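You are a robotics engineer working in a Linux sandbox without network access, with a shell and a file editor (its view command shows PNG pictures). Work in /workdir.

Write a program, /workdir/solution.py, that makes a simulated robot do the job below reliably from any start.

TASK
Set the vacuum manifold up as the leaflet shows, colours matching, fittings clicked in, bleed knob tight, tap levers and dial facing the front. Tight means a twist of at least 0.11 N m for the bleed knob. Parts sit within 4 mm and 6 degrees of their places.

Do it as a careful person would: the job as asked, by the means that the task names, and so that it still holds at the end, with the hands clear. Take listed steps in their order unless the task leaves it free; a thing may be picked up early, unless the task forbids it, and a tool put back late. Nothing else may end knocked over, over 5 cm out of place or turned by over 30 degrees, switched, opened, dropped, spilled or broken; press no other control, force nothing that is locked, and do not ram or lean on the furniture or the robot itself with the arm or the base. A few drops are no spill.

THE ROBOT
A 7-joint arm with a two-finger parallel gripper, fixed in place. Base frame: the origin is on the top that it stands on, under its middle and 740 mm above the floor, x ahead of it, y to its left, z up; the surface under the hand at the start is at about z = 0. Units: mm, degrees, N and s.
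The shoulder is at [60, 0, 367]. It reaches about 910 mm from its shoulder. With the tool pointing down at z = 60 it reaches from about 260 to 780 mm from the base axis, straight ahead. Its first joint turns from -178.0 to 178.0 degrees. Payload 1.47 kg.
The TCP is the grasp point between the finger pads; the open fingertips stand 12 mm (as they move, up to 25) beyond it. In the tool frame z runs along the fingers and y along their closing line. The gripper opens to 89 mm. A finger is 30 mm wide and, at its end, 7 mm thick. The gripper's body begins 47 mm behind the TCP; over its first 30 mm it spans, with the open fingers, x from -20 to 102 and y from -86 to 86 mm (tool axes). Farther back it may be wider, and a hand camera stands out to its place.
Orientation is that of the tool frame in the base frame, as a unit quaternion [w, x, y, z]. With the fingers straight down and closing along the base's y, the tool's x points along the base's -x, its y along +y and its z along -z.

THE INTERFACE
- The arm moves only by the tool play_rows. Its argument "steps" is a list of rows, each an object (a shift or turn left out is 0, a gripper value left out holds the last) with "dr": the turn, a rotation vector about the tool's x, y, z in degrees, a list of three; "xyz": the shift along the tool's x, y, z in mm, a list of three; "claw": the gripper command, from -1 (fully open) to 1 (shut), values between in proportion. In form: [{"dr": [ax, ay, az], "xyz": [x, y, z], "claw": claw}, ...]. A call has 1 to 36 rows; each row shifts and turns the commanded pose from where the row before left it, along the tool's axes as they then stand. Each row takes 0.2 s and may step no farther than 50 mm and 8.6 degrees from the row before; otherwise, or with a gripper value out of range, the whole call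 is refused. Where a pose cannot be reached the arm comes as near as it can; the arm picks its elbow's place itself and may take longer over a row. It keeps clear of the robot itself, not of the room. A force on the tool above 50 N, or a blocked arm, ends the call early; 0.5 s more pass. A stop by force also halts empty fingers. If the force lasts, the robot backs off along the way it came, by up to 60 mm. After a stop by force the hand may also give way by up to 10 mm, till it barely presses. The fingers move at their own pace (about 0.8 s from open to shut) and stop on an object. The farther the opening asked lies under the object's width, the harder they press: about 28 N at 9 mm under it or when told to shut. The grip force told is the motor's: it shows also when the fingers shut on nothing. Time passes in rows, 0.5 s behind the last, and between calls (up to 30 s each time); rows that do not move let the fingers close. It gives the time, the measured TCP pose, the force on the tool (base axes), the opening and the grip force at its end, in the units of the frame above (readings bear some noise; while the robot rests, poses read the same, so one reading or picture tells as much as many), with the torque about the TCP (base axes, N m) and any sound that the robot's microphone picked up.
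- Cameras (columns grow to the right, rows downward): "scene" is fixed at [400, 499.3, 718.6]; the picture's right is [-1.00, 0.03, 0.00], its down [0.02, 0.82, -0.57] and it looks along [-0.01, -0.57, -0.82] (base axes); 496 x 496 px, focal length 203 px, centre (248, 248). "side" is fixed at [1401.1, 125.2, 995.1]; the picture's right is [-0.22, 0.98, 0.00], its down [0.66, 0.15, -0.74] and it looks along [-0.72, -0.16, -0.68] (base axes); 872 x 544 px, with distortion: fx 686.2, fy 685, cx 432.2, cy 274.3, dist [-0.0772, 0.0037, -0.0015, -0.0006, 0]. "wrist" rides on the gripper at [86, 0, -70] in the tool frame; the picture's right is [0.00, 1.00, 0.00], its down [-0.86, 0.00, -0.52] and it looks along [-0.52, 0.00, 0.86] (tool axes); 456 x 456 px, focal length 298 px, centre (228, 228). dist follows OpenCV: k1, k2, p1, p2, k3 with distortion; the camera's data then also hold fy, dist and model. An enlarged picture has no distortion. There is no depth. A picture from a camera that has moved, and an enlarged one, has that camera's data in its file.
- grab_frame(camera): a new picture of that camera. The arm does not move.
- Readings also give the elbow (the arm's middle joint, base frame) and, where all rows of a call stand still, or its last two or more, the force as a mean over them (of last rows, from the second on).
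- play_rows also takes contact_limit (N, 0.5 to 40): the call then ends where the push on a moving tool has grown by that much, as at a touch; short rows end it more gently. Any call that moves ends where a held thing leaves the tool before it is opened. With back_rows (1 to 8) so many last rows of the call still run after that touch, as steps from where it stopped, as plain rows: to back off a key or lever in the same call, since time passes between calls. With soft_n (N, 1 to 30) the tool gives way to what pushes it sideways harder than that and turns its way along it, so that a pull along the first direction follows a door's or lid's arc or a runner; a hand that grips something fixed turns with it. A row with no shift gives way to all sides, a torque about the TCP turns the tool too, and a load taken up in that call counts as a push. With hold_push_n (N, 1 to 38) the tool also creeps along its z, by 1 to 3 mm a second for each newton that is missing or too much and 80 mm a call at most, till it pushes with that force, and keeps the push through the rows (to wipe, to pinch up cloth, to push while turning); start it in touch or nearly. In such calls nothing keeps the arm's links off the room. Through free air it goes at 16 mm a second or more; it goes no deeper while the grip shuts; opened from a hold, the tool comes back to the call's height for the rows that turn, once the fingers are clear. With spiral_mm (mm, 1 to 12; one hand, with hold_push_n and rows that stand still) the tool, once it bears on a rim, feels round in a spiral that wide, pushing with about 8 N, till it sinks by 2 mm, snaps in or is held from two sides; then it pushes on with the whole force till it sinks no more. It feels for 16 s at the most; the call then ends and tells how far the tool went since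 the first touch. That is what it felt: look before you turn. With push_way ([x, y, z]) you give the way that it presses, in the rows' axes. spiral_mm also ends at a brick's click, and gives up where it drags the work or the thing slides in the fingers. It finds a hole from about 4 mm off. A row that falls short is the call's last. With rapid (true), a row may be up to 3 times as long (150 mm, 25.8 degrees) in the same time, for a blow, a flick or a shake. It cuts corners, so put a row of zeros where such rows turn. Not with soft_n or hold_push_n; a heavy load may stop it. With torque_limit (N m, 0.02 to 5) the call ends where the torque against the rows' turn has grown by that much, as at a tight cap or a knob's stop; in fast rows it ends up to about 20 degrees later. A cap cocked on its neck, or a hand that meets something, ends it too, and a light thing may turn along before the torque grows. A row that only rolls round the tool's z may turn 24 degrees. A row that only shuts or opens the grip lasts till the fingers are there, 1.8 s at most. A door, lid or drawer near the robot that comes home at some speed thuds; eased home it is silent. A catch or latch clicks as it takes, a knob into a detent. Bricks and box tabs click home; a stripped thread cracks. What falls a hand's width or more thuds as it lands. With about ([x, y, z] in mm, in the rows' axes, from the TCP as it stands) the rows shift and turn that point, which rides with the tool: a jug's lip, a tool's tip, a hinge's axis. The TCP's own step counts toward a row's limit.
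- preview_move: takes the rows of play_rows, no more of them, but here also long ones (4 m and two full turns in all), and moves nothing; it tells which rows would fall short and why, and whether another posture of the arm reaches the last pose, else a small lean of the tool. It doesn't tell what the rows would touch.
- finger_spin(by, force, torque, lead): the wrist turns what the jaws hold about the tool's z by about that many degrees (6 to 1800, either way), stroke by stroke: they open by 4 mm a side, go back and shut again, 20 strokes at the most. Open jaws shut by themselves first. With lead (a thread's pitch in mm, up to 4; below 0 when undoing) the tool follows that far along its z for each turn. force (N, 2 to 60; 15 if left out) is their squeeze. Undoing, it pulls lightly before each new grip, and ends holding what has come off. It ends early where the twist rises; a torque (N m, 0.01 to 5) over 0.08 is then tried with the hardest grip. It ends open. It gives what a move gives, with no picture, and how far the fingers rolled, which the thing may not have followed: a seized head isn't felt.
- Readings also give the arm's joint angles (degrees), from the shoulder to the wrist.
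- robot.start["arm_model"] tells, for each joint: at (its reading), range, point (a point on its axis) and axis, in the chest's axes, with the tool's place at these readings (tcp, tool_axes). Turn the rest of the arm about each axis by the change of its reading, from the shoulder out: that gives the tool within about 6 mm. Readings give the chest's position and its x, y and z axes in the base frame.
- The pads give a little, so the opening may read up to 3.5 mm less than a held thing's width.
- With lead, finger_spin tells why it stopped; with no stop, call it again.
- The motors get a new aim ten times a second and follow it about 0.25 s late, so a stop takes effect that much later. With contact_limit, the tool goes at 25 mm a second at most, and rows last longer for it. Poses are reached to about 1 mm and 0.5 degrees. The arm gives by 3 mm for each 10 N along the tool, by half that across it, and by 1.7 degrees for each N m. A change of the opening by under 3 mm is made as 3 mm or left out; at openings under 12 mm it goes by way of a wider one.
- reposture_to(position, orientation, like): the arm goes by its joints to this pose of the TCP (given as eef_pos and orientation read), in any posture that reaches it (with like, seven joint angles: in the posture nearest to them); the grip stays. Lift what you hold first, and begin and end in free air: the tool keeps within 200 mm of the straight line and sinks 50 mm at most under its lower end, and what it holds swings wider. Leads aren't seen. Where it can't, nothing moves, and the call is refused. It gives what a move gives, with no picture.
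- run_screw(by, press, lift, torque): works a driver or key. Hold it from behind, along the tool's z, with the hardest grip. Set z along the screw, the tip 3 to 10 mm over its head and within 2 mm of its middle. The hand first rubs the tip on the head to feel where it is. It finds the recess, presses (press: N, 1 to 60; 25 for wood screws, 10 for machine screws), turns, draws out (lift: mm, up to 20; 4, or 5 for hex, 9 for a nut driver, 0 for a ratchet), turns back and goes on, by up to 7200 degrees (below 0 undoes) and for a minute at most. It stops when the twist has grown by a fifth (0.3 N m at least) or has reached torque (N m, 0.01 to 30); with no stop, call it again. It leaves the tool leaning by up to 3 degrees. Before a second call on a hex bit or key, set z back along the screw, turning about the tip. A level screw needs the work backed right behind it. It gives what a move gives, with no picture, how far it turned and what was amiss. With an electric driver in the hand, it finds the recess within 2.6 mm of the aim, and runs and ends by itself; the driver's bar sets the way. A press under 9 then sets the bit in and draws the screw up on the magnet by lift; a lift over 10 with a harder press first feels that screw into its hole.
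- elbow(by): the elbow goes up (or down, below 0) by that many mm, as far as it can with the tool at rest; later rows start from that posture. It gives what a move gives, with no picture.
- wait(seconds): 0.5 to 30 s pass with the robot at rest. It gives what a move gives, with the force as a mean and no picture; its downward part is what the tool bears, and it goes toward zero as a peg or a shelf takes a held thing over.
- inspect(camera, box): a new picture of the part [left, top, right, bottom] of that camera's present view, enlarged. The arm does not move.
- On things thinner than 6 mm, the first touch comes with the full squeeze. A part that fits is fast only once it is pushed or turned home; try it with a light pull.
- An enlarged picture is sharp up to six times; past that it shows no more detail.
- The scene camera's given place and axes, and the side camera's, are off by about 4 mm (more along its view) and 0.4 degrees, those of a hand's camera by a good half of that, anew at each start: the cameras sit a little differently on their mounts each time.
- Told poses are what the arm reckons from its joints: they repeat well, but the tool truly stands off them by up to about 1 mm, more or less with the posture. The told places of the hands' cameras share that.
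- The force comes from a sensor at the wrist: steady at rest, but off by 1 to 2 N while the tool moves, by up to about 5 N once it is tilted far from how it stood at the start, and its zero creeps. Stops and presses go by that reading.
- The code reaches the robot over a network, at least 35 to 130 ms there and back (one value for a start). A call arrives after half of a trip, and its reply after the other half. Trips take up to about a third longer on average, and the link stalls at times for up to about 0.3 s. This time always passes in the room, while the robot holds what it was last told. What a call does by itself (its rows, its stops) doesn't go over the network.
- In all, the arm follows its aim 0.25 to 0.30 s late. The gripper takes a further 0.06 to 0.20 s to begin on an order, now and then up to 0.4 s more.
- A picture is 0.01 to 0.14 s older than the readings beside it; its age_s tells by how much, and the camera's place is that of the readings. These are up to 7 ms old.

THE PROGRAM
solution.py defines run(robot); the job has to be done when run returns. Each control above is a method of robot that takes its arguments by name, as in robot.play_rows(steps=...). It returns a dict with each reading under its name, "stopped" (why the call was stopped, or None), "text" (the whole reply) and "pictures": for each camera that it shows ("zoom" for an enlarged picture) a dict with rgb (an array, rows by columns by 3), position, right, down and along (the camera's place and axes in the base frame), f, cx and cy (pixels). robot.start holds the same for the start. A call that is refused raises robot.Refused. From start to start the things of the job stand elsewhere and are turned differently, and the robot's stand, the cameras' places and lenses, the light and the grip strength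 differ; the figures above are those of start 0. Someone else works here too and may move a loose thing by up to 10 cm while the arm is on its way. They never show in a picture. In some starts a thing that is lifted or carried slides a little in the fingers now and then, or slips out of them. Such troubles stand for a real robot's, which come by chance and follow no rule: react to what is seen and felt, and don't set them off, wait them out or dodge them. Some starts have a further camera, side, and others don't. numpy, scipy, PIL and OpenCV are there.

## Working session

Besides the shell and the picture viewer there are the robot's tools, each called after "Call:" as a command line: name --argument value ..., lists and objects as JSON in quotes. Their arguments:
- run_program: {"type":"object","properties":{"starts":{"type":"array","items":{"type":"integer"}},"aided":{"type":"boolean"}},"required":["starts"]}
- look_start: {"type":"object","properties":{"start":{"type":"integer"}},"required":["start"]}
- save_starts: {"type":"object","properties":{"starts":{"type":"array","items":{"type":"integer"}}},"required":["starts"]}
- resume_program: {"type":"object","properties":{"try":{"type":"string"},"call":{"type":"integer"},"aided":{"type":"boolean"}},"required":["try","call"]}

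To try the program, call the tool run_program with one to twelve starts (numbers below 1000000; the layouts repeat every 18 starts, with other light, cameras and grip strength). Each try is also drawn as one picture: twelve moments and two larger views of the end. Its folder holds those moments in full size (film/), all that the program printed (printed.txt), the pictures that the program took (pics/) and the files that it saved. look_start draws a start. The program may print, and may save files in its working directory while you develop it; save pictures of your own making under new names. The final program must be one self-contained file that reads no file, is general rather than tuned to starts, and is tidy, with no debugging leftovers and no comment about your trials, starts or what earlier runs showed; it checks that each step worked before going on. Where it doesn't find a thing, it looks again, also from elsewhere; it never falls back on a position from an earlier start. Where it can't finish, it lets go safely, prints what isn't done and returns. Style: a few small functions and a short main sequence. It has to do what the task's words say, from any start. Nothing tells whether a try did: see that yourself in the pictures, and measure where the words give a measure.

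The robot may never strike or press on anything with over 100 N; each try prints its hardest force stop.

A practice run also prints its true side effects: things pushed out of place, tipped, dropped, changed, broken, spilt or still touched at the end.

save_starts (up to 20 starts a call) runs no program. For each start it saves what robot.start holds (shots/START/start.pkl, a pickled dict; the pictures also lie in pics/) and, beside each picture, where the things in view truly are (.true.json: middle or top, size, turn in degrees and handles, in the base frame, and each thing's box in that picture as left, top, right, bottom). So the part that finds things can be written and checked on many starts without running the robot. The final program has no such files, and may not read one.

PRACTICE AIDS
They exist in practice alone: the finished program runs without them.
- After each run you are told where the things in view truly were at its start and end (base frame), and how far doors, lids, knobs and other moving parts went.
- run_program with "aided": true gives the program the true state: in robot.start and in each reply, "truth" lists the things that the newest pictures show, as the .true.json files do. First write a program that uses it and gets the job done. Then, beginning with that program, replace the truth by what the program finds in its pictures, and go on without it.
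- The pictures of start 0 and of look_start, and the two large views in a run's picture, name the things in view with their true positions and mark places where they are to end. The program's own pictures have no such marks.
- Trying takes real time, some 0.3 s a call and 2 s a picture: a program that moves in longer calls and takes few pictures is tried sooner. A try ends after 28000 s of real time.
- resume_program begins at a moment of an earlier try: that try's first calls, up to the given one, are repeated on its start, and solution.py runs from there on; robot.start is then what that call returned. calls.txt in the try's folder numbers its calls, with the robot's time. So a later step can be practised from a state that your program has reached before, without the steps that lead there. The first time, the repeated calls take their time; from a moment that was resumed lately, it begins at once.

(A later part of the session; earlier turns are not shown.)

```bash
cd /workdir; cat src/c_vision.py
```

```text
# ---------------------------------------------------------------- pictures

MATCH = 50
BY_FINGER, BY_PLATE = 1, 2


def ramp(value, low, high):
    return np.clip((value - low) / (high - low), 0, 1)


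def chroma(rgb):
    return np.log((rgb[..., [0, 2]] + 6) / (rgb[..., [1]] + 6))


def bench_tint(rgb):
    """The chroma of the pale green bench, against which all other colours are judged."""
    pixels = rgb.reshape(-1, 3).astype(np.float32)
    tints = chroma(pixels[pixels[:, 1] > 90])
    greenness = -tints.sum(1)
    likely = tints[(greenness > 0.14) & (greenness < 0.45) & (np.abs(tints).max(1) < 0.35)]
    return np.median(likely, axis=0) if len(likely) > 0.05 * len(pixels) else None


def levelled(rgb, tint):
    """The picture with its brightness scaled so that the bench is at 170."""
    rgb = rgb.astype(np.float32)
    bench = rgb[..., 1][(np.abs(chroma(rgb) - tint).max(-1) < 0.05) & (rgb[..., 1] > 60)]
    return rgb * (np.clip(170 / np.median(bench), 0.7, 1.6) if bench.size > 0.01 * rgb.size else 1)


def surround(light, scale):
    """The brightness with every dark spot filled in that is under 50 mm long, given the pixels per mm."""
    small = cv2.resize(light, None, fx=0.5 / scale, fy=0.5 / scale, interpolation=cv2.INTER_AREA)
    filled = []
    for angle in range(0, 180, 10):
        end = np.round(12 * turn(Z, angle)[:2, 0]).astype(int)
        line = cv2.line(np.zeros((25, 25), np.uint8), (12 - end).tolist(), (12 + end).tolist(), 1)
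        filled.append(cv2.erode(cv2.dilate(small, line | line[::-1, ::-1]), line | line[::-1, ::-1]))
    return cv2.resize(cv2.erode(np.min(filled, axis=0), np.ones((3, 3))), light.shape[::-1])


def paint_maps(rgb, tint, scale):
    """For each paint, how well each pixel matches it, in whole numbers from 0 to MATCH."""
    smooth = cv2.GaussianBlur(rgb, (0, 0), 0.7)
    a, b = np.moveaxis(chroma(smooth) - np.float32(tint), -1, 0)
    light = smooth.max(-1) / 170
    lit = ramp(light, 0.15, 0.25)
    maps = {"red": ramp(a, 0.35, 0.6) * ramp(b, -0.55, -0.35) * lit,
            "yellow": ramp(-b, 0.12, 0.35) * ramp(a, 0.02, 0.14) * ramp(a + 0.6 * b, 0.45, 0.25) * lit,
            "green": ramp(-a, 0.12, 0.28) * ramp(b, 0.1, 0) * lit,
            "blue": ramp(b, 0.17, 0.3) * lit}
    plain = 1 - np.maximum.reduce(list(maps.values()))
    grey = plain * ramp(a, 0.05, 0.11)
    maps.update(metal=grey * ramp(light, 0.3, 0.45), white=grey * ramp(light, 0.6, 0.9),
                black=plain * ramp(light, 0.66, 0.48), hole=ramp(light, 1.25, 0.5),
                spot=plain * ramp(light / (surround(light, scale) + 0.01), 0.95, 0.8) * ramp(a, 0.02, 0.07),
                dark=np.maximum(grey, plain * ramp(light, 0.4, 0.3)) * np.clip(-5 * np.log(light + 0.1), 0, 5),
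                clear=plain, bench=plain * ramp(a, 0.11, 0.05) * ramp(light, 0.2, 0.3))
    maps.update(sheet=1 - maps["bench"], mirror=np.maximum(maps["metal"], 0.35), glass=plain * ramp(a, 0.01, 0.06))
    return {paint: np.uint8(MATCH * match + 0.5) for paint, match in maps.items()}


def lookup(image, pixels):
    pixels = np.float32(pixels)
    return cv2.remap(image, pixels[..., 0], pixels[..., 1], cv2.INTER_LINEAR, borderMode=cv2.BORDER_REPLICATE)


def disc(width):
    return cv2.getStructuringElement(cv2.MORPH_ELLIPSE, (int(width) | 1,) * 2)


def fill(image, outline, value):
    cv2.fillConvexPoly(image, np.int32(np.round(np.clip(outline, -5000, 5000) * 16)), value, shift=4)


class View:
    """A picture of the wrist camera, with the place it was taken from."""

    def __init__(self, rgb, f, centre, tool, lens, opening, tint):
        self.rgb, self.f, self.centre = rgb, f, np.asarray(centre) - 0.5
        self.tool, self.opening, self.size = tool, opening, rgb.shape[:2]
        self.set_lens(lens)
        self.colour_blind = False
        self.paints = paint_maps(rgb, tint, max(0.5, f / self.eye[2]))
        self.hidden = np.zeros(self.size, np.uint8)
        self.hide(CLOUDS["plate"], BY_PLATE)
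        for (xs, ys, zs), side in itertools.product(hand_boxes(opening)[:4], (1, -1)):
            finger = block("any", xs + (-1, 1), side * (ys + (0, 1)), zs + (0, 1))
            self.hide(apply(tool, finger.rings.reshape(-1, 3)), BY_FINGER)

    def hide(self, points, by):
        pixels = self.project(points[(points - self.eye) @ self.pose[:3, 2] > 20])
        if len(pixels) > 2:
            fill(self.hidden, cv2.convexHull(np.float32(pixels)), by)

    def match(self, paint, pixels):
        return np.float32(lookup(self.paints[paint], pixels)) / MATCH

    def set_lens(self, lens):
        self.pose = self.tool @ lens
        self.eye = self.pose[:3, 3]

    def project(self, points):
        local = (points - self.eye) @ self.pose[:3, :3]
        return self.centre + self.f * local[..., :2] / np.maximum(local[..., 2:], 5)

    def rays(self, pixels):
        flat = (np.asarray(pixels, float) - self.centre) / self.f
        return flat @ self.pose[:3, :2].T + self.pose[:3, 2]

    def at_height(self, pixels, z):
        rays = self.rays(pixels)
        return self.eye + rays * (z - self.eye[2]) / np.minimum(rays[..., 2:], -0.05)

    def scale(self, point):
        """Pixels per mm at a point."""
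        return self.f / max((point - self.eye) @ self.pose[:3, 2], 5)

    def shows(self, points, margin=2):
        pixels = self.project(points)
        inside = ((pixels > margin) & (pixels < np.array(self.size[::-1]) - margin - 1)).all(-1)
        u, v = np.where(inside[:, None], pixels, 0).round().astype(int).T
        between_fingers = np.abs((points - self.tool[:3, 3]) @ self.tool[:3, 1]) < self.opening / 2 + 2
        return inside & np.choose(self.hidden[v, u], (True, between_fingers, points[:, 2] > PLATE_TOP))


def draw(thing, view):
    """The thing's solids as seen: (paint, outline in the picture, the same in space), the farthest first."""
    drawn = []
    for solid in SHAPES[thing.kind]:
        if solid.paint != "glass" or thing.pose[2, 2] < 0.5:
            points = apply(thing.pose, solid.rings.reshape(-1, 3))
            pixels = view.project(points)
            hull = cv2.convexHull(np.float32(pixels), returnPoints=False)[:, 0]
            order = (solid.layer, -np.linalg.norm(points.mean(0) - view.eye))
            drawn.append((order, thing.paint(solid.paint), pixels[hull], points[hull]))
    return [item[1:] for item in sorted(drawn, key=lambda item: item[0])]


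def silhouettes(things, view):
    mask = np.zeros(view.size, np.uint8)
    for thing in things:
        for _, outline, _ in draw(thing, view):
            fill(mask, outline, 1)
    return mask


def likeness(thing, view):
    """How well the picture bears out the thing at its pose, from 0 to 1, and what share of the thing it shows."""
    drawn = draw(thing, view)
    shown = view.shows(np.concatenate([points for _, _, points in drawn])).mean()
    if shown < 0.3:
        return 0, 0
    rim = max(2, int(2.5 * view.scale(thing.pose[:3, 3])))
    pixels = np.concatenate([outline for _, outline, _ in drawn])
    low = np.maximum(pixels.min(0).astype(int) - rim - 1, 0)
    high = np.minimum(pixels.max(0).astype(int) + rim + 2, view.size[::-1])
    crop = np.s_[low[1]:high[1], low[0]:high[0]]
    paints = ["", *dict.fromkeys(paint for paint, _, _ in drawn)]
    labels = np.zeros((high - low)[::-1], np.uint8)
    for paint, outline, _ in drawn:
        fill(labels, outline - low, paints.index(paint))
    clear = (view.hidden[crop] == 0) | (np.linalg.norm(thing.middle() - view.tool[:3, 3]) < 45)
    scores, weights = [], []
    for index, paint in enumerate(paints):
        area = (labels == index) & clear
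        if paint in ("", "any", "clear", "shiny", "hole") or area.sum() < 12:
            continue
        match = view.paints[paint][crop] / MATCH
        score = np.minimum(match[area], 1).mean()
        if paint == thing.paint(SIGNS.get(thing.kind, [""])[0]):
            around = (cv2.dilate(np.uint8(area), np.ones((2 * rim + 1,) * 2)) > 0) & ~area & clear
            around &= ~np.isin(paints, ("any", "clear"))[labels]
            score -= 0.7 * match[around].sum() / max(around.sum(), 1)
        scores.append(max(score, 0.05))
        weights.append(area.sum() ** 0.25)
    return (np.exp(np.average(np.log(scores), weights=weights)), shown) if scores else (0, 0)


def ranked(scored):
    return sorted(scored, key=lambda item: -item[0])


def likeness_in(thing, views):
    """The likeness in paints and edges over several pictures, where those that agree count the most."""
    scores, shares = np.reshape([likeness(thing, view) for view in views], (-1, 2)).T.astype(float)
    for index in np.flatnonzero(scores):
        scores[index] = np.sqrt(scores[index] * edge_support(thing, views[index]))
    return np.sqrt(scores ** 2 @ shares / max(shares.sum(), 0.8))


def outline_samples(thing, view):
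    """Points on the thing's visible paint borders: in space, in the picture, outward normals, paints within."""
    drawn = draw(thing, view)
    labels = np.zeros(view.size, np.float32)
    for index, (_, outline, _) in enumerate(drawn):
        fill(labels, outline, index + 1)
    paints = np.array([""] + [paint for paint, _, _ in drawn])
    for index, (paint, outline, points) in enumerate(drawn):
        sides = np.roll(outline, -1, 0) - outline
        lengths = np.linalg.norm(sides, axis=1)
        ends = np.r_[0, np.cumsum(lengths)]
        if paint == "any" or ends[-1] < 10:
            continue
        at = np.arange(1, ends[-1], max(2.5, ends[-1] / 110))
        side = np.searchsorted(ends, at) - 1
        share = ((at - ends[side]) / lengths[side])[:, None]
        spots = points[side] * (1 - share) + np.roll(points, -1, 0)[side] * share
        pixels = view.project(spots)
        normals = unit(sides[side][:, ::-1] * (1, -1))
        normals *= np.sign(((pixels - outline.mean(0)) * normals).sum(1))[:, None]
        within, beyond = (labels[tuple(np.clip(pixels + k * normals, 0, np.array(view.size[::-1]) - 1)
                                       .round().astype(int).T[::-1])].astype(int) for k in (-2, 2))
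        keep = (within == index + 1) & (paints[beyond] != paint) & (beyond <= index) & view.shows(spots, 4)
        keep &= (paint != "clear") | (beyond > 0)
        if keep.any():
            yield spots[keep], pixels[keep], normals[keep], paint


def find_edges(thing, view, reach):
    """Points of the thing, and for each the plane through the camera in which its edge is seen, with a weight."""
    if not view.shows(thing.cloud()[::20]).any():
        return np.zeros((0, 7))
    scale = view.scale(thing.middle())
    steps = np.arange(-int(reach * scale) - 7, int(reach * scale) + 7.1, 0.5)
    found = [np.zeros((0, 7))]
    for spots, pixels, normals, paint in outline_samples(thing, view):
        line = pixels[:, None] + steps[:, None] * normals[:, None]
        drop = (np.full(line.shape[:2], 0.3) if paint == "shiny" else
                -gaussian_filter1d(view.match(paint, line), 4, axis=1, order=1) * 10)
        colours = lookup(view.rgb, line)
        if view.colour_blind:
            drop, colours = np.maximum(drop, 0.35), 26 * np.sqrt(colours)
        slope = np.linalg.norm(gaussian_filter1d(colours, 1.6, axis=1, order=1), axis=2)
        nearness = np.exp(-0.5 * (steps / (reach * scale + 1.5)) ** 2)
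        peaks = (slope >= np.roll(slope, 1, 1)) & (slope >= np.roll(slope, -1, 1))
        merit = peaks * np.maximum(drop, 0) * np.sqrt(slope) * nearness
        rows, best = np.arange(len(line)), merit[:, 1:-1].argmax(1) + 1
        before, top, after = (slope[rows, best + k] for k in (-1, 0, 1))
        offset = steps[best] + 0.25 * np.clip((after - before) / (2 * top - before - after + 1e-6), -1, 1)
        edge = pixels + offset[:, None] * normals
        planes = unit(np.cross(view.rays(edge), view.rays(edge + normals[:, ::-1] * (1, -1))))
        weight = ramp(drop[rows, best], 0.1, 0.5) * ramp(top, 1, 4) * (np.abs(offset) < reach * scale + 2.5)
        found.append(np.c_[spots, planes, weight])
    return np.concatenate(found)


def edge_support(thing, view, tolerance=0.7):
    """The share of the thing's outlines that has an edge of the picture on it."""
    edges = find_edges(thing, view, 0.8)
    gaps = ((edges[:, :3] - view.eye) * edges[:, 3:6]).sum(1) / (tolerance + 0.7 / view.scale(thing.middle()))
    return np.minimum(2 * edges[:, 6], 1) @ np.exp(-0.5 * gaps ** 2) / (len(edges) + 1)


ON_BENCH = (10, 10, 0.05, 0.02, 0.02, 15)


def fit(thing, views, leeway=ON_BENCH, axes=np.eye(3), reaches=(5, 3, 1.5, 0.8), lens=None, lens_leeway=(1,) * 6):
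    """The thing, moved till its edges match the pictures; leeway is how far it may be off along and about axes.

    With a lens (the camera's pose on the hand), that is fitted too, turning about the fingertips, and changed in place.
    """
    pivot, start = frame(axes, thing.middle()), thing.pose
    first_lens, tips = None if lens is None else lens.copy(), apply(inv(CAMERA), (0, 0, 5))
    leeway = np.r_[leeway, lens_leeway]
    change = np.zeros(12)
    for reach in reaches:
        rows = []
        for view in views:
            edges = find_edges(thing, view, reach)
            spots, planes, weight = edges[:, :3], edges[:, 3:6], edges[:, 6]
            noise = 0.05 + 0.4 / view.scale(thing.middle())
            slopes = [np.c_[planes @ at[:3, :3], np.radians(np.cross(spots - at[:3, 3], planes) @ at[:3, :3])]
                      for at in (pivot, view.pose @ shift(tips))]
            rows.append(np.c_[slopes[0], -slopes[1] * (lens is not None), ((spots - view.eye) * planes).sum(1),
                              np.full(len(edges), noise), weight * min(1, 60 / (weight.sum() + 1))])
        rows = np.concatenate(rows)
        slopes, (gaps, noise, weight) = rows[:, :12], rows[:, 12:].T
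        step = np.zeros(12)
        for spread in (reach, reach / 2, reach / 4, reach / 8):
            trust = weight / noise ** 2 / (1 + ((gaps + slopes @ step) / (noise + spread / 2)) ** 2) ** 2
            step = -np.linalg.solve((slopes.T * trust) @ slopes + np.diag(leeway ** -2.0),
                                    (slopes.T * trust) @ gaps + change / leeway ** 2)
        change += step
        thing = thing.at(pivot @ twist(change[:6]) @ inv(pivot) @ start)
        if lens is not None:
            lens[:] = first_lens @ about(tips, twist(change[6:]))
            for view in views:
                view.set_lens(lens)
    return thing


def fit_in_hand(thing, view):
    """The held thing as the picture shows it: where it was taken, unless it has clearly slid or turned on the pads."""
    view.colour_blind = True
    pads, options = view.tool @ shift(0, 0, 13), []
    firm = fit(thing, [view], (0.1, 0.05, 0.1, 0.05, 0.05, 0.05), pads[:3, :3], (1.5, 0.8))
    for angle, aside in itertools.product(range(-18, 19, 6), (-4, 0, 4)):
        slid = thing.at(shift(aside * view.pose[:3, 1]) @ pads @ turn(Y, angle) @ inv(pads) @ thing.pose)
        slid = fit(slid, [view], (1, 0.05, 1, 0.3, 2, 0.5), pads[:3, :3], (3, 1.5, 0.8))
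        change = untwist(inv(pads) @ slid.pose @ inv(thing.pose) @ pads) / (5, 5, 5, 10, 10, 10)
        options.append((edge_support(slid, view, 0.25) - 0.02 * change @ change, slid))
    merit, slid = ranked(options)[0]
    return slid if merit > 1.1 * edge_support(firm, view, 0.25) + 0.02 else thing


def patches(thing, view, known):
    """Middle and long direction, in the picture, of each patch that could be the thing's telltale one."""
    paint, _, (least, most), _ = SIGNS[thing.kind]
    mask = np.uint8((view.paints[thing.paint(paint)] > MATCH / 2) & (known == 0) & (view.hidden == 0))
    scale = view.f / view.eye[2]
    if paint == "spot":
        mask = np.uint8(cv2.blur(np.float32(mask), (int(22 * scale) + 1,) * 2) > 0.3)
    elif paint == "white":
        mask = cv2.morphologyEx(cv2.medianBlur(mask, 5), cv2.MORPH_OPEN, disc(4 * scale))
    elif thing.kind == "tap":
        mask = cv2.morphologyEx(mask, cv2.MORPH_CLOSE, disc(10 * scale))
    for contour in cv2.findContours(mask, cv2.RETR_EXTERNAL, cv2.CHAIN_APPROX_NONE)[0]:
        if len(contour) > 11:
            flat = np.float32(view.at_height(contour[:, 0], 20)[:, :2])
            moments = cv2.moments(cv2.convexHull(flat))
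            if least < moments["m00"] < most:
                middle = np.array([moments["m10"] / moments["m00"], moments["m01"] / moments["m00"], 20])
                yield view.project(middle), heading((moments["mu20"] - moments["mu02"], 2 * moments["mu11"])) / 2


def guesses(thing, view, known):
    """Poses in which the thing would account for a patch in the picture."""
    sign = SIGNS[thing.kind][1]
    for pixel, direction in patches(thing, view, known):
        for rest in thing.rests():
            upright = thing.at(rest).upright()
            if thing.kind in (*ROUND, "carrier") and upright:
                count = 1
            elif thing.kind in ("lid", "gauge", "knob") or (thing.kind == "tap" and upright):
                count = 60 if thing.kind == "lid" else 18
            else:
                count = 2
            spot = view.at_height(pixel, apply(rest, sign)[2])
            turned = [turn(Z, direction + k * 360 / count) @ rest for k in range(count)]
            slides = range(-48, 49, 12) if thing.kind == "carrier" else [0]
            yield [shift(spot - apply(pose, sign)) @ pose @ shift(x, 0, 0) for pose in turned for x in slides]


def resting_fit(thing, views, reaches=(5, 3, 1.5, 0.8)):
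    """Fits a thing that rests somewhere; one that lies on its side may also have rolled, or be propped up."""
    if thing.upright():
        return fit(thing, views, reaches=reaches)
    axes = turn(Z, heading(thing.pose[:3, 2]))[:3, :3]
    roll = 15 if thing.kind == "tap" else 0.02
    if len(views) > 1:
        propped = fit(thing, views, (10, 10, 3, roll, 6, 15), axes, reaches)
        if abs(propped.pose[2, 2] - thing.pose[2, 2]) > 0.07:
            thing = thing.at(raised(propped.pose, -propped.cloud()[:, 2].min() - 0.5))
    rolled = fit(thing, views, (10, 10, 0.05, roll, 0.05, 15), axes, reaches).pose
    return thing.at(raised(rolled, (thing.pose - rolled)[2, 3]))


def alike(thing, other):
    change = untwist(inv(thing.pose) @ other.pose)
    return np.abs(change / (4, 4, 4, 15, 15, 360 if thing.kind in ROUND else 15)).max() < 1


def sightings(thing, views, others, allowed=lambda thing: True):
    """The likeliest poses of the thing in the pictures, apart from the other things, as (likeness, thing)."""
    found = []
    for view in views:
        for poses in guesses(thing, view, silhouettes(others, view)):
            options = [thing.at(pose) for pose in poses]
            if allowed(options[0]):
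                judges = views if len(views) < 3 else [view]
                for _, option in ranked((sum(likeness(o, v)[0] for v in judges), o) for o in options)[:2]:
                    option = resting_fit(option, judges, (5, 2.5))
                    found.append((likeness_in(option, judges), option))
    distinct = []
    for score, option in ranked(found):
        if score > 0.3 and not any(alike(option, other) for other in distinct):
            distinct.append(option)
    fitted = [resting_fit(option, views) for option in distinct[:10] + [thing] * (thing.pose is not None)]
    return ranked((likeness_in(option, views), option) for option in fitted)
```

```bash
cd /workdir; cat src/d_arm.py src/e_room.py
```

```text
# ---------------------------------------------------------------- the arm

class Arm:
    """The robot's controls in terms of poses, its latest readings, and its kinematics."""

    def __init__(self, robot):
        self.robot = robot
        model = robot.start["arm_model"]
        chest = frame(np.transpose(robot.start["chest axes"]), robot.start["chest position"])
        self.limits, self.rest = np.array(model["range"]), np.array(model["at"])
        self.points, self.axes = apply(chest, model["point"]), unit(model["axis"]) @ chest[:3, :3].T
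        self.rest_tool = chest @ frame(np.transpose(model["tool_axes"]), model["tcp"])
        self.shoulder = self.points[1]
        self.heard, self.bias, self.pushed = set(), np.zeros(3), 0
        self.note(robot.start)

    def note(self, reply):
        self.pose = frame(Rotation.from_quat(np.roll(reply["orientation"], -1)).as_matrix(), reply["eef_pos"] + self.bias)
        self.joints, self.width = np.array(reply["joint angles"]), reply["grip_width"]
        self.force, self.moment = np.array(reply["contact_force"]), np.array(reply["moment"])
        self.stopped, self.text = reply["stopped"], reply["text"]
        self.heard.update(re.findall(r"\w+", " ".join(re.findall(r"heard: (.*)", self.text))))

    def align(self, tool):
        """Brings the readings into line with the tool's place as the camera's data give it."""
        self.bias += (tool - self.pose)[:3, 3]
        self.pose = frame(self.pose[:3, :3], tool[:3, 3])

    def clicked(self):
        return bool(self.heard & {"snap", "click"})

    def call(self, control, **arguments):
        try:
            self.note(getattr(self.robot, control)(**arguments))
        except self.robot.Refused as refusal:
            raise Setback(f"{control} was refused: {refusal}") from None

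    def reckon(self, joints):
        """The tool's pose, and a point on each joint's axis and its direction, at these joint angles."""
        turns = Rotation.from_rotvec(self.axes * (joints - self.rest)[:, None], degrees=True).as_matrix()
        motion, points, axes = np.eye(4), [], []
        for point, axis, turned in zip(self.points, self.axes, turns):
            points.append(apply(motion, point))
            axes.append(motion[:3, :3] @ axis)
            motion = motion @ frame(turned, point - turned @ point)
        return motion @ self.rest_tool, np.array(points), np.array(axes)

    def posture(self, pose, near=None):
        """Joint angles, elbow up, that reach the pose with some travel to spare; None if there are none."""
        out = apply(pose, (0, 0, -245)) - self.shoulder
        if np.linalg.norm(out) > 730:
            return None
        if near is None:
            level = swing(pose[:3, 2], -Z) @ pose
            near = (heading(out), 20, 0, 90, 0, 70, wrap(heading(out) - heading(level[:3, 0])))
        joints = np.array(near, float)
        for count in range(40):
            tool, points, axes = self.reckon(joints)
            miss = np.r_[pose[:3, 3] - tool[:3, 3], 4 * untwist(pose @ inv(tool))[3:]]
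            slopes = np.c_[np.radians(np.cross(axes, tool[:3, 3] - points)), 4 * axes].T
            pull = -joints * (0, 0, 0.5, 0, 0.1, 0, 0) * max(0, 1 - count / 20)
            step = pull + slopes.T @ np.linalg.solve(slopes @ slopes.T + 1e-3 * np.eye(6), miss - slopes @ pull)
            joints += step / max(1, np.abs(step).max() / 20)
            if np.abs(step).max() < 0.3 and np.abs(miss).max() < 0.5:
                spare = (10, 10, 10, 2, 10, 10, 10)
                within = (joints > self.limits[:, 0] + spare) & (joints < self.limits[:, 1] - spare)
                return joints if within.all() and joints[3] > 20 else None
        return None

    def rows(self, goal, pace):
        change = untwist(inv(self.pose) @ goal)
        count = int(max(np.linalg.norm(change[:3]) / pace, np.linalg.norm(change[3:]) / 8)) + 1
        return [{"xyz": (change[:3] @ twist(change * i / count)[:3, :3] / count).tolist(),
                 "dr": (change[3:] / count).tolist()} for i in range(count)]

    def play(self, rows, **options):
        """Plays any number of rows. Tells whether they ran without a stop."""
        for first in range(0, len(rows), 36):
            self.call("play_rows", steps=rows[first:first + 36], **options)
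            if self.stopped:
                return False
        return True

    def slide(self, goal, pace=30, **options):
        """Goes straight to a pose, by so many mm a row. Tells whether it got there."""
        return self.play(self.rows(goal, pace), **options) and np.linalg.norm((self.pose - goal)[:3, 3]) < 12

    def move(self, goal, pace=30, **options):
        if not self.slide(goal, pace, **options):
            raise Setback(f"the hand was held up ({self.stopped or 'out of reach'})")

    def sweep(self, joints):
        """Goes evenly in all joints to a posture; where the robot finds no way of its own, by straight steps."""
        for between in np.linspace(self.joints, joints, int(np.abs(joints - self.joints).max() / 50) + 2)[1:]:
            pose = self.reckon(between)[0]
            try:
                self.call("reposture_to", position=pose[:3, 3].tolist(), like=between.tolist(),
                          orientation=np.roll(Rotation.from_matrix(pose[:3, :3]).as_quat(), 1).tolist())
            except Setback:
                for step in np.linspace(self.joints, between, 6)[1:]:
                    self.move(self.reckon(step)[0])
            if self.stopped:
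                raise Setback(f"the arm was held up ({self.stopped})")

    def open_to(self, width):
        self.call("play_rows", steps=[{"claw": float(np.clip((44.6 - width) / 45, -1, 1))}])

    def nudge(self, *steps):
        """Shifts the tool by these steps along the base's axes."""
        return self.play([{"xyz": (step @ self.pose[:3, :3]).tolist()} for step in steps])

    def downward(self):
        """The way to aim for a push straight down: under load the arm gives outward."""
        return -Z - 0.5 * unit((self.pose[:3, 3] - self.shoulder) * (1, 1, 0))

    def press(self, force, depth=12, aside=(0, 0, 0)):
        """Presses down till a click, a force or a depth, and eases off again. Returns how far the tool sank.

        Each step steers the tool back to its line, or to so much beside that.
        """
        start, rest, sent, gone = self.pose, self.force, np.zeros(3), np.zeros(3)
        for _ in range(24):
            load = self.force - rest
            self.pushed = load[2]
            if self.clicked() or load[2] > force or -gone[2] > depth:
                break
            step = 2.2 * self.downward() + np.clip(aside - gone + 0.6 * load, -2, 2) * (1, 1, 0)
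            if not self.nudge(step):
                return -gone[2]
            sent, gone = sent + step, (self.pose - start)[:3, 3]
            note_press(self, rest, sent, gone)
        self.nudge(*[(gone - sent) / 4] * 4)
        note_press(self, rest, None, (self.pose - start)[:3, 3])
        return -gone[2]

    def rub(self):
        """Circles twice under a growing light push, so that a part slips off an edge. Returns how far the tool sank."""
        start = self.pose
        path = np.array([k / 6 * self.downward() + 1.7 * (0 < k < 18) * turn(Z, 45 * k)[:3, 0] for k in range(19)])
        if self.nudge(*np.diff(path, axis=0)):
            note_press(self, 0, path[-1], (self.pose - start)[:3, 3])
            self.nudge(*[((self.pose - start)[:3, 3] - path[-1]) / 2] * 2)
        return (start - self.pose)[2, 3]

# ---------------------------------------------------------------- keeping clear

CORNERS = np.array(list(itertools.product((0, 1), repeat=3)))


def hand_floor(pose, opening):
    """The height of the hand's lowest point."""
    corners = hand_boxes(opening)[:, np.arange(3), CORNERS].reshape(-1, 3)
    return pose[2, 3] + (corners[:, [0, 2]] @ pose[2, [0, 2]] - np.abs(corners[:, 1] * pose[2, 1])).min()


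def hand_gap(pose, opening, points, most=6):
    """The least distance between the hand and the points, up to most; below 0 where they are inside it."""
    local = np.float32(pose[:3, :3].T) @ (points.T - np.float32(pose[:3, 3:]))
    local[1] = np.abs(local[1])
    for boxes in np.split(hand_boxes(opening), (2, 5, 7, 9)):
        low, high = np.float32(boxes[:, :, :1].min(0) - most), np.float32(boxes[:, :, 1:].max(0) + most)
        near = local[:, ((local > low) & (local < high)).all(0)]
        if near.size:
            beyond = np.maximum(boxes[:, :, :1] - near, near - boxes[:, :, 1:])
            most = min(most, (np.linalg.norm(np.maximum(beyond, 0), axis=1) + np.minimum(beyond.max(1), 0)).min())
        if most < 0:
            break
    return most


def overlap(thing, other):
    """Whether one of two things has its middle within the other's bounds."""
    for a, b in ((thing, other), (other, thing)):
        middle = apply(inv(b.pose), a.middle())
        if ((middle > CLOUDS[b.kind].min(0) - 2) & (middle < CLOUDS[b.kind].max(0) + 2)).all():
            return True
    return False


class Clutter:
    """A map of whatever else stands on the bench: low where it is grey like the racks, else up to a vial's height."""

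    LEVELS = {RACK_TOP: (4, 11, RACK_TOP), 35: (28, 35), 55: (45, 60)}

    def __init__(self, origin):
        self.cells = apply(origin, np.stack(np.meshgrid(np.arange(-440, 560, 2), np.arange(-380, 280, 2), 0), -1)[:, :, 0])
        self.taken = {level: np.zeros(self.cells.shape[:2], bool) for level in self.LEVELS}

    def update(self, views, known):
        masks = [cv2.dilate(silhouettes(known, view), disc(6 * view.f / view.eye[2])) for view in views]
        for level, taken in self.taken.items():
            seen, strange, free = np.zeros((3, *taken.shape), bool)
            for view, mask in zip(views, masks):
                pixels = view.project(self.cells + level * Z)
                shown = view.shows(self.cells.reshape(-1, 3) + level * Z).reshape(taken.shape)
                lower = ("bench", "metal", "black") if level > RACK_TOP else ("bench",)
                clear = sum(view.match(paint, pixels) for paint in lower) > 0.5
                seen |= shown
                free |= shown & clear
                strange |= shown & (lookup(mask, pixels) == 0)
            taken[seen] = cv2.morphologyEx(np.uint8(strange & ~free), cv2.MORPH_OPEN, np.ones((3, 3)))[seen]

    def points(self):
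        return [self.cells[taken] + z * Z for level, taken in self.taken.items() for z in self.LEVELS[level]]


class Room:
    """The obstacles around the hand, as points."""

    def __init__(self, arm, things, clutter=(), tried=()):
        self.arm, self.tried = arm, tried
        self.points = np.concatenate([thing.cloud() for thing in things] + list(clutter))
        self.barred = np.r_[self.points, CLOUDS["keep-out"]]
        self.tree = cKDTree(self.points)
        self.nearby, self.costs = {}, {}

    def around(self, pose):
        cell = tuple(np.round(apply(pose, (0, 0, -120)) / 40))
        if cell not in self.nearby:
            near = np.linalg.norm(self.barred - 40 * np.array(cell), axis=1) < 240
            self.nearby[cell] = np.asfortranarray(self.barred[near], np.float32)
        return self.nearby[cell]

    def gap(self, pose, opening, most=6):
        return hand_gap(pose, opening, self.around(pose), most)

    def distance(self, points, most):
        return min(self.tree.query(points, distance_upper_bound=most)[0].min(), most)

    def arm_fits(self, joints):
        _, points, _ = self.arm.reckon(joints)
        links = np.r_[np.linspace(points[1], points[3], 5)[2:], np.linspace(points[3], points[4], 7), points[6:]]
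        return self.distance(links, 80) >= 80 and links[:, 2].min() > 80

    def posture(self, pose, near=None):
        joints = self.arm.posture(pose, near)
        return joints if joints is not None and self.arm_fits(joints) else None

    def passes(self, joints, opening, load):
        """Whether the arm, with the load's points in its hand, is well clear of everything on the bench."""
        pose = self.arm.reckon(joints)[0]
        carried = apply(pose, load)
        return (min(hand_floor(pose, opening), carried[:, 2].min()) > 84 and self.gap(pose, opening, 12) >= 12
                and self.distance(carried, 12) >= 12 and self.arm_fits(joints))

    def way_out(self, opening, load):
        """The nearest pose, level with the hand, from which its load can be lifted past the robot's plate."""
        plate = SHAPES["keep-out"][0].rings[0, :, :2]
        for distance, angle in itertools.product(range(0, 130, 10), range(0, 360, 30)):
            way = [shift(k * turn(Z, angle)[:3, 0]) @ self.arm.pose for k in range(0, distance + 1, 5)]
            footprint = apply(way[-1], load)[:, :2]
            if not ((footprint > plate.min(0)) & (footprint < plate.max(0))).all(1).any():
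                poses = way[1:] + [raised(way[-1], height) for height in range(10, 100, 10)]
                if not distance or all(self.gap(pose, opening) > 0.5 and self.distance(apply(pose, load), 3) >= 3
                                       and self.posture(pose, self.arm.joints) is not None for pose in poses):
                    return way[-1]
        raise Setback("there is no way out from under the robot's plate")

    def route(self, goal, opening, load, near):
        """The lowest way up, across and down to a pose: the pose to rise to, and the posture to go down from."""
        last = self.arm.posture(goal, near)
        for height in (100, 130, 160, 200, 250, 300, 360, 420) if last is not None else ():
            up, over = (raised(pose, max(0, height - pose[2, 3])) for pose in (self.arm.pose, goal))
            first, last_over = self.arm.posture(up, self.arm.joints), self.arm.posture(over, last)
            if last_over is not None and (first is not None or height <= self.arm.pose[2, 3]):
                first = self.arm.joints if first is None or height <= self.arm.pose[2, 3] else first
                way = np.linspace(first, last_over, int(np.abs(last_over - first).max() / 3) + 2)
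                if all(self.passes(joints, opening, load) for joints in way):
                    return up, last_over
        raise Setback("there is no clear way to go")
```

```bash
cd /workdir; cat src/f_station.py src/g_plan.py
```

```text
# ---------------------------------------------------------------- the station as seen

FRAME = 456
SURE = 0.5


class Station:
    """The arm, its camera, what is known of the things, and the part that the hand holds."""

    def __init__(self, robot):
        self.arm = Arm(robot)
        self.lens, self.tint = CAMERA.copy(), None
        self.focal = robot.start["pictures"]["wrist"]["f"]
        self.manifold, self.leaflet = Thing("manifold"), Thing("leaflet")
        self.parts = [Thing("carrier"), *(Thing("vial", c) for c in COLOURS), Thing("lid"), Thing("knob"),
                      Thing("nipple"), Thing("gauge"), *(Thing(k, c) for k in ("tap", "cartridge") for c in COLOURS)]
        self.things = [Thing("stand", pose=np.eye(4)), self.manifold, self.leaflet, *self.parts, Thing("plate", pose=np.eye(4))]
        self.held = self.grasp = self.taken_from = self.clutter = None
        self.tried, self.dice = [], np.random.default_rng(0)

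    def part(self, kind, colour=""):
        return next(part for part in self.parts if part.kind == kind and part.colour in ("", colour))

    def known(self, *without):
        return [thing for thing in self.things if thing.pose is not None and thing not in (*without, self.held)]

    def room(self, *without):
        return Room(self.arm, self.known(*without))

    def cluttered_room(self, *without):
        return Room(self.arm, self.known(*without), self.clutter.points(), self.tried)

    def check_hold(self):
        """Makes sure that the held part is still between the fingers, and notes where that is."""
        if abs(self.arm.width - self.grasp.width + 1) > 3.5:
            part, self.held = self.held, None
            part.pose = shift(self.arm.pose[:3, 3] * (1, 1, 0) - part.middle() * (1, 1, 0) - part.cloud()[:, 2].min() * Z) @ part.pose
            raise Setback(f"the fingers are {self.arm.width} mm apart and do not hold the {part}")
        self.held.pose = self.arm.pose @ inv(self.grasp.tool)

    def load(self, sways=(0,)):
        """The held part's points in the tool frame, with these turns on the pads."""
        points = apply(inv(self.grasp.tool), CLOUDS[self.held.kind][::5]) if self.held else np.zeros((1, 3))
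        return np.concatenate([apply(about((0, 0, 13), turn(Y, angle)), points) for angle in sways])

    def travel(self, goal, above=0):
        """Takes the hand to a pose, or to so much above it, over everything and then straight down."""
        near, goal = self.arm.posture(goal), raised(goal, above)
        up, over = self.room().route(goal, self.arm.width, self.load((0, 12, -12)), near)
        if up[2, 3] > self.arm.pose[2, 3] + 1:
            self.arm.move(up)
        self.arm.sweep(over)
        if self.arm.pose[2, 3] > goal[2, 3] + 3:
            self.arm.move(goal)

    def photograph(self, *boxes):
        """One view from an enlarged picture of a box, or from those of the four quarters of the frame."""
        self.arm.call("wait", seconds=0.5)
        shots = [self.arm.robot.inspect(camera="wrist", box=[int(b) for b in box])["pictures"]["zoom"] for box in boxes]
        if self.tint is None:
            self.tint = bench_tint(shots[0]["rgb"])
        tint = np.array((-0.12, -0.15)) if self.tint is None else self.tint
        tiles = [levelled(shot["rgb"], tint) for shot in shots]
        rgb = tiles[0] if len(tiles) == 1 else np.vstack([np.hstack(tiles[:2]), np.hstack(tiles[2:])])
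        shot = shots[0]
        tool = frame(np.transpose([shot["right"], shot["down"], shot["along"]]), shot["position"]) @ inv(CAMERA)
        self.arm.align(tool)
        return View(rgb, shot["f"], (shot["cx"], shot["cy"]), tool, self.lens, self.arm.width, tint)

    def wide_view(self):
        half = FRAME // 2
        return self.photograph(*[(x, y, x + half, y + half) for y in (0, half) for x in (0, half)])

    def close_view(self, points, margin=10):
        """A view enlarged so that it just shows these points and so many mm around them."""
        local = apply(inv(self.arm.pose @ self.lens), np.reshape(points, (-1, 3)))
        pixels = np.clip(FRAME / 2 + self.focal * local[:, :2] / np.maximum(local[:, 2:], 20), 0, FRAME)
        size = int(np.clip(np.ptp(pixels, axis=0).max() + 2 * margin * self.focal / local[:, 2].mean(), 76, FRAME))
        corner = np.clip((pixels.min(0) + pixels.max(0) - size) / 2, 0, FRAME - size).astype(int)
        return self.photograph((*corner, *(corner + size)))

    def aim_camera(self, point, distance, slant=0, toward=0, yaws=range(0, 360, 30)):
        """Points the camera at a point, from above or slanted toward a heading, by the shortest move."""
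        room, options = self.room(), []
        for yaw in yaws:
            camera = (shift(point) @ turn(turn(Z, toward)[:3, 1], slant) @ turn(Z, yaw) @ turn(X, 180)
                      @ shift(0, 0, -distance) @ turn(X, -8))
            pose = camera @ inv(self.lens)
            joints = room.posture(pose)
            if joints is not None and room.passes(joints, self.arm.width, self.load()):
                options.append((np.abs(joints - self.arm.joints) @ (1, 1, 1, 1, 1, 1, 0.4) + abs(joints[4]), pose))
        for _, pose in sorted(options, key=lambda option: option[0]):
            with suppress(Setback):
                self.travel(pose)
                return True
        return False

    def find_manifold(self):
        self.arm.open_to(FULLY_OPEN)
        start = heading(self.arm.pose[:3, 3] - self.arm.shoulder)
        for offset, radius in itertools.product((0, 45, -45, 90, -90), (480, 600)):
            spot = self.arm.shoulder * (1, 1, 0) + radius * turn(Z, start + offset)[:3, 0]
            if self.aim_camera(spot, 600, yaws=[start + offset - 90]):
                for score, found in sightings(self.manifold, [self.wide_view()], []):
                    if score > SURE:
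                        self.manifold.pose = found.pose
                        self.leaflet.pose = found.pose @ shift(0, 135, 0)
                        return
        raise Setback("the manifold is nowhere to be seen")

    def calibrate(self):
        """Fits the camera's place on the hand to the fingers, and its aim to the manifold as seen from several sides."""
        view = self.wide_view()
        view.hidden[:] = 0
        fit(Thing("fingers", pose=view.tool), [view], (0.01,) * 6, reaches=(6, 4, 2, 1, 0.6, 0.6),
            lens=self.lens, lens_leeway=(2, 2, 4, 0.01, 0.01, 0.3))
        bar = apply(self.manifold.pose, (0, BAR_Y, BAR_TOP))
        front = heading(-self.manifold.pose[:3, 1])
        out = heading(bar - self.arm.shoulder) - 90
        views = []
        for yaw, distance, slant in ((0, 420, 0), (-130, 230, 10), (-60, 330, 15), (50, 230, 10), (130, 330, 15)):
            if self.aim_camera(bar, distance, slant, front, [out + yaw]):
                views.append(self.close_view(apply(self.manifold.pose, [(-130, -86, 0), (130, -86, 0)]), 25))
        lens = self.lens.copy()
        found = fit(self.manifold, views, reaches=(8, 5, 3, 2, 1.5, 1, 1), lens=lens,
                    lens_leeway=(0.02, 0.02, 0.05, 0.1, 0.1, 0.03))
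        if len(views) < 3 or likeness_in(found, views) < SURE:
            raise Setback("the manifold is not where it seemed to be")
        self.manifold.pose, self.lens = found.pose, lens

    def belongs(self, thing):
        """Whether a thing lies at this station; the bench goes on to others with parts of their own."""
        x, y, _ = apply(inv(self.manifold.pose), thing.middle())
        return (-460 if thing.kind in LARGE or thing.handled else -340) < x < 580 and -420 < y < 340

    def identify(self, parts, views):
        """Looks for these parts in the pictures, giving each patch to the likeliest; returns those found."""
        placed = []
        for group in ([p for p in parts if p.kind in (*LARGE, "cartridge")], parts):
            others = [thing for thing in self.known() if thing not in parts or thing in placed]
            rivals = [thing for thing in others if thing in self.parts and thing.kind not in LARGE]
            for score, found, part in ranked((*sighting, part) for part in group if part not in placed
                                             for sighting in sightings(part, views, others, self.belongs)):
                if score > SURE and part not in placed and not any(overlap(found, other) for other in placed + rivals):
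                    part.pose = found.pose
                    placed.append(part)
                    note_score(part, score)
        return placed

    def survey(self):
        """Looks the station over from above."""
        spots = ((-250, -40), (-30, -170), (190, -170), (370, -40), (200, 60), (-20, 60))
        return [self.wide_view() for x, y in spots if self.aim_camera(apply(self.manifold.pose, (x, y, 0)), 430)]

    def look_over(self, point, radius, headings=(0, 180, 270, 90, 315, 225, 45, 135), slant=17):
        """Two slanted views of a spot, from sides where nothing stands in the way."""
        room, views, used = self.room(), [], []
        for toward in np.add(headings, heading(self.manifold.pose[:3, 0])):
            sight = point + np.outer(np.arange(80, 200, 5), turn(turn(Z, toward)[:3, 1], slant)[:3, 2])
            if (len(views) < 2 and all(abs(wrap(toward - other)) > 80 for other in used)
                    and room.distance(sight, 12) >= 12 and self.aim_camera(point, 160 + radius, slant, toward)):
                views.append(self.close_view(point, radius))
                used.append(toward)
        if not views and self.aim_camera(point, 200 + radius):
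            views.append(self.close_view(point, radius))
        return views

    def examine(self, part):
        """Finds just how a loose part lies, near where it is thought to be; returns the views of it, if it is there."""
        for _ in range(3 if part.pose is not None else 0):
            before = part.middle()
            views = self.look_over(before, 160 if part.kind in LARGE else 105)
            if not self.identify([part], views):
                break
            if np.linalg.norm(part.middle() - before) < 25:
                self.clutter.update(views, self.known())
                return views
        return []

    def search(self, part):
        """Looks for a part all over the station, starting where it was last; returns the views of it.

        The viewpoints differ each time, since a vial does not show its label from straight above.
        """
        spots = list(apply(self.manifold.pose, [(*self.dice.uniform(-70, 70, 2) + (x, y), 0)
                                                for x in range(-280, 500, 180) for y in (-200, 50)]))
        if part.pose is not None:
            last = part.middle()
            spots = [last + 60 * turn(Z, self.dice.uniform(0, 360))[:3, 0]] + sorted(spots, key=lambda spot: np.linalg.norm(spot - last))
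        for spot in spots:
            part.pose = None
            if self.aim_camera(spot, 420 if part.kind in LARGE else 340) and self.identify([part], [self.wide_view()]):
                if views := self.examine(part):
                    return views
        part.pose = None
        raise Setback(f"the {part} is nowhere to be seen")

    def take_stock(self):
        """Finds the manifold, the leaflet, the parts and whatever else is in the way."""
        self.find_manifold()
        self.calibrate()
        views = self.survey()
        self.leaflet.pose = fit(self.leaflet, views, (40, 30, 0.05, 0.02, 0.02, 5),
                                reaches=(70, 50, 30, 20, 10, 5, 2)).pose
        self.identify(self.parts, views)
        self.clutter = Clutter(self.manifold.pose)
        self.clutter.update(views, self.known())
        note_stock(self, views)
        for part in self.parts:
            if part.pose is None:
                with suppress(Setback):
                    self.search(part)
        return True

# ---------------------------------------------------------------- choosing grasps

# Where a part may be held: a cost, the spot between the pads, the width there, and the closing line (None: any).
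HOLDS = {
    "carrier": [(0, (0, 0, 64), 16, None)],
    "lid": [*((abs(x) / 25, (x, 0, 28.5), 58, Y) for x in (0, 25, -25, 45, -45, 60, -60)),
            *((6, (x, 0, 40), 13.5, X) for x in (36, -36))],
    "vial": [(0, (0, 0, 52), 18.6, None), (0.5, (0, 0, 36), 18.6, None), (2, (0, 0, 30), 61, Z)],
    "knob": [(0, (0, 0, 23), 27.6, None), (3, (0, 0, 17), 27.6, None)],
    "nipple": [(0, (0, 0, 22), 16, None), (0, (0, 0, 39.5), 9, None), (0.5, (0, 0, 42), 9, None), (2, (0, 0, 23), 47, Z)],
    "gauge": [(0, (0, 0, 42), 40, X), *((1, (0, 0, 40), 40, turn(Y, angle)[:3, 0]) for angle in (30, -30)),
              (2, (0, 0, 30), 61, Z), (0, (0, 0, 44), 22, Y)],
    "tap": [(-1, (0, -4.7, 16), 22, Y), (0, (0, -4.7, 20), 22, Y), (2, (0, 0, 29), 12.6, None), (2, (0, -8, 17), 14.6, X),
            (2, (0, 0, 17.3), 35.5, Z), (2.5, (0, 0, 32), 12.6, None), (4, (0, -18.3, 16), 14.6, X)],
    "cartridge": [*((cost, (0, 0, z), 17.4, None) for cost, z in ((0, 50), (0, 38), (1, 58), (1.5, 24))),
                  (2, (0, 0, 36.5), 74, Z), (4, (0, 0, 71), 22, None)],
}
TILTS = (0, 8, 15, 30, 38, 45, 52, 60)
# How a part may be put down on the bench.
ASIDE = {"carrier": standing(0), "lid": standing(0), "vial": standing(0), "knob": [lying(3.1, lean=54), lying(13.4)],
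         "nipple": [lying(8)], "gauge": [lying(11, -90)], "cartridge": [lying(8.8)],
         "tap": [lying(6.3, spin) for spin in (0, 90, 180)]}
RISES = (0, 8, 18, 35, 60)
# How far each finger may stand off a part that it goes past, with a cost.
TAKING, SWIVELLING, LEAVING = ((0, 7), (0.5, 4), (1.5, 2.5)), ((0, 22), (0.3, 16), (0.8, 11), (1.5, 7)), ((0, 5), (0.3, 3))
NO_WAY = (np.inf, None, None)


@dataclass
class Grasp:
    """The tool's pose on a part, the width held, and the openings to take and to leave it with.

    The fingers swivel the part by an angle about a spot as they shut; first is the tool's pose before any slip.
    """
    tool: np.ndarray
    width: float
    wide: float = 0
    leave: float = 0
    swivel: np.ndarray = None
    first: np.ndarray = None

    def settled(self, thing):
        """The pose that the fingers give a thing as they shut on it."""
        return thing.pose if self.swivel is None else thing.pose @ self.swivel


def slant(pose):
    return angle_between(pose[:3, 2], -Z)


def closing_lines(line, up):
    """The directions in which the fingers may close for a hold, on a thing that rests with this side up."""
    if line is None and abs(up[2]) > 0.98:
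        lines = [turn(Z, angle)[:3, 0] for angle in range(0, 180, 15)]
    elif line is None:
        lines = [apply(turn(Z, lean), unit(np.cross(Z, up))) for lean in (0, 10, -10, 18, -18)]
    else:
        lines = [apply(turn(up, skew), line) for skew in ((0, 8, -8) if line is Z else (0,)) if abs(line @ up) < 0.3]
    return lines + [-y for y in lines]


def grasps(thing, holds=None):
    """The ways to hold a thing as it rests now, with a cost for holding it by the pads' edge or with a slanted hand."""
    up = thing.pose[2, :3]
    for cost, spot, width, line in holds or HOLDS[thing.kind]:
        for y, tilt in itertools.product(closing_lines(line, up), {*TILTS, *(-tilt for tilt in TILTS)}):
            z = turn(y, tilt)[:3, :3] @ unit(y * (y @ up) - up)
            asides = (0, 6, 10, 12) if abs(tilt) > 20 else (0,) if up[2] > 0.98 else (0, 4, -4, 10, -10)
            for aside in np.copysign(1, tilt) * np.array(asides):
                tips = frame(np.c_[np.cross(y, z), y, z], spot) @ shift(aside, 0, -fingertip(width))
                deepest = (min(hand_floor(thing.pose @ tips, width + more) for more in (0, 6)) - 1.3) / -(z @ up)
                for depth in {min(11, deepest), min(6, deepest)}:
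                    tool = tips @ shift(0, 0, depth)
                    if depth > 2.5 and hand_gap(tool, width, CLOUDS[thing.kind], 1) > -0.5:
                        yield (cost + (tilt / 45) ** 2 + 3 * abs(y @ up) + (11 - depth) / 6 + abs(aside) / 20,
                               Grasp(tool, width))


def swivelling_grasps(room, thing):
    """The ways to meet a round thing on its side askew, for where the hand has no room or reach to meet it square."""
    for hold in HOLDS[thing.kind][:2] if thing.kind in ROUND and abs(thing.pose[2, 2]) < 0.3 else ():
        square = list(grasps(thing, [hold]))
        for angle in (20, -20, 35, -35, 50, -50):
            swivel = about(hold[1], turn(thing.pose[2, :3], angle))
            more = 2 + abs(angle) / 20 + 3 * (room.distance(thing.at(thing.pose @ swivel).cloud(), 2.5) < 2.5)
            yield from ((cost + more, replace(grasp, swivel=swivel)) for cost, grasp in square)


def clearance(room, thing, grasp, spares):
    """The cost of going down onto a thing or up from it, and the opening that goes past everything best."""
    pose, options = grasp.settled(thing) @ grasp.tool, [NO_WAY[:2]]
    shut = room.gap(pose, grasp.width) * (hand_floor(pose, grasp.width) > 0.8)
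    for cost, spare in spares:
        opening = min(grasp.width + 2 * spare, FULLY_OPEN)
        gap = shut * (hand_floor(pose, opening) > 0.8)
        for between in np.arange(grasp.width + 15, opening, 15) if gap > 0.5 else ():
            gap = min(gap, room.gap(pose, between))
        for rise in RISES:
            if gap > 0.5:
                gap = min(gap, room.gap(raised(pose, rise), opening))
                gap *= hand_gap(inv(thing.pose) @ raised(pose, rise), opening, CLOUDS[thing.kind], 1) > 0.5
        if gap > 0.5:
            options.append((cost + 3 / gap - 0.5, opening))
        if gap == shut:
            break
    return min(options)


def access(room, thing, grasp, spares):
    """The cost of having the hand on a thing, for want of room or of reach, and the opening to come or go with."""
    pose = grasp.settled(thing) @ grasp.tool
    key = spares, grasp.width, np.int32(np.round(pose * (20, 20, 20, 1))).tobytes()
    if key not in room.costs:
        cost, opening = clearance(room, thing, grasp, spares)
        joints = room.posture(pose) if opening else None
        if joints is None or any(room.posture(raised(pose, rise), joints) is None for rise in (112, 55)):
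            room.costs[key] = NO_WAY[:2]
        else:
            failures = sum(np.abs(untwist(inv(pose) @ failed)).max() < 20 for failed in room.tried)
            strain = np.array([joints[4] / 120, min(joints[5] - 30, 0) / 40, joints[6] / 400])
            room.costs[key] = cost + 3 * failures + strain @ strain, opening
    return room.costs[key]


def slant_costs(places, grasp):
    """The places' own costs, plus one for the slant at which the hand would stand there."""
    tools = np.array([pose for _, pose in places]) @ grasp.tool
    slants = np.degrees(np.arccos(np.clip(-tools[:, 2, 2], -1, 1)))
    possible = (slants < 64) & (np.abs(tools[:, 2, 1]) < 0.35)
    return np.where(possible, [cost for cost, _ in places] + (slants / 45) ** 2, np.inf)


def best_place(room, thing, grasp, places, most=12):
    """The cheapest of the places (cost, pose) to leave a held thing at: its cost, the opening there, and its pose."""
    costs, best, grasp = slant_costs(places, grasp), NO_WAY, replace(grasp, swivel=None)
    for k in np.argsort(costs):
        if costs[k] + 0.25 < min(most, best[0]):
            cost, opening = access(room, thing.at(places[k][1]), grasp, LEAVING)
            if costs[k] + cost < min(most, best[0]):
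                best = costs[k] + cost, opening, places[k][1]
    return best


def plan_transfer(room, thing, choice, places, most=12):
    """The cheapest way to take a thing to one of the places with one of the grasps: its cost, the grasp and the place."""
    best = NO_WAY
    for least, cost, grasp in sorted(((cost + slant_costs(places, grasp).min(), cost, grasp)
                                      for cost, grasp in choice), key=lambda option: option[0]):
        if least + 0.25 < min(most, best[0]):
            taking, wide = access(room, thing, grasp, TAKING if grasp.swivel is None else SWIVELLING)
            leaving, leave, place = best_place(room, thing, grasp, places, min(most, best[0]) - cost - taking)
            if leave:
                best = cost + taking + leaving, replace(grasp, wide=wide, leave=leave), place
    return best


def free_spots(room, manifold, size):
    """Places on the bench, apart from each other, with the most room around them and in the easiest reach."""
    spots = apply(manifold.pose, [(x, y, 0) for x in range(-300, 440, 15) for y in range(-280, 110, 15)])
    space = cKDTree(room.points[room.points[:, 2] < 120, :2]).query(spots[:, :2])[0] - size
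    merit = np.minimum(space, 70) - np.abs(np.linalg.norm(spots[:, :2] - room.arm.shoulder[:2], axis=1) - 470) / 5
    merit[space < 0] = -np.inf
    while np.isfinite(merit.max()):
        spot = spots[merit.argmax()]
        merit[np.linalg.norm(spots - spot, axis=1) < 70] = -np.inf
        yield spot


def squared(thing):
    """The thing as the fingers will set it when they shut: a tap on its side rolls till its lever is upright or level."""
    up = thing.pose[2, :3]
    if thing.kind != "tap" or abs(up[2]) > 0.9:
        return thing
    return thing.at(thing.pose @ turn(Z, (heading(up) + 45) % 90 - 45))


def stops(room, manifold, thing, places):
    """The poses on the bench from which a thing could be taken to one of the places, each with the cost of that.

    A thing that stands on its head is first let down on its side, anywhere.
    """
    spots, upturned = list(itertools.islice(free_spots(room, manifold, 30), 4)), thing.pose[2, 2] < -0.9
    for rest in [lying(24), lying(24, 180)] if upturned else ASIDE[thing.kind]:
        onward = sorted(((cost + best_place(room, thing, grasp, places)[0], grasp)
                         for cost, grasp in grasps(thing.at(rest)) if cost < 4 - 3.8 * rest[2, 2] and not upturned),
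                        key=lambda option: option[0])
        for spot, yaw in itertools.product(spots, range(0, 360, 30)):
            moved, least = thing.at(turn(Z, yaw) @ rest), 0 if upturned else 12
            moved.pose = shift((spot - moved.middle()) * (1, 1, 0)) @ moved.pose
            for cost, grasp in onward if room.distance(moved.cloud(), 12) >= 12 else ():
                if cost + 0.5 < least:
                    least = min(least, cost + access(room, moved, grasp, TAKING)[0])
            if least < 12:
                yield least, moved.pose


def plan_detour(room, manifold, thing, places, most):
    """The cheapest way to put a thing down somewhere from where it can then be taken to one of the places."""
    options, choice = list(stops(room, manifold, thing, places)), [*grasps(thing), *swivelling_grasps(room, thing)]
    return plan_transfer(room, thing, choice, options, most) if options else NO_WAY
```

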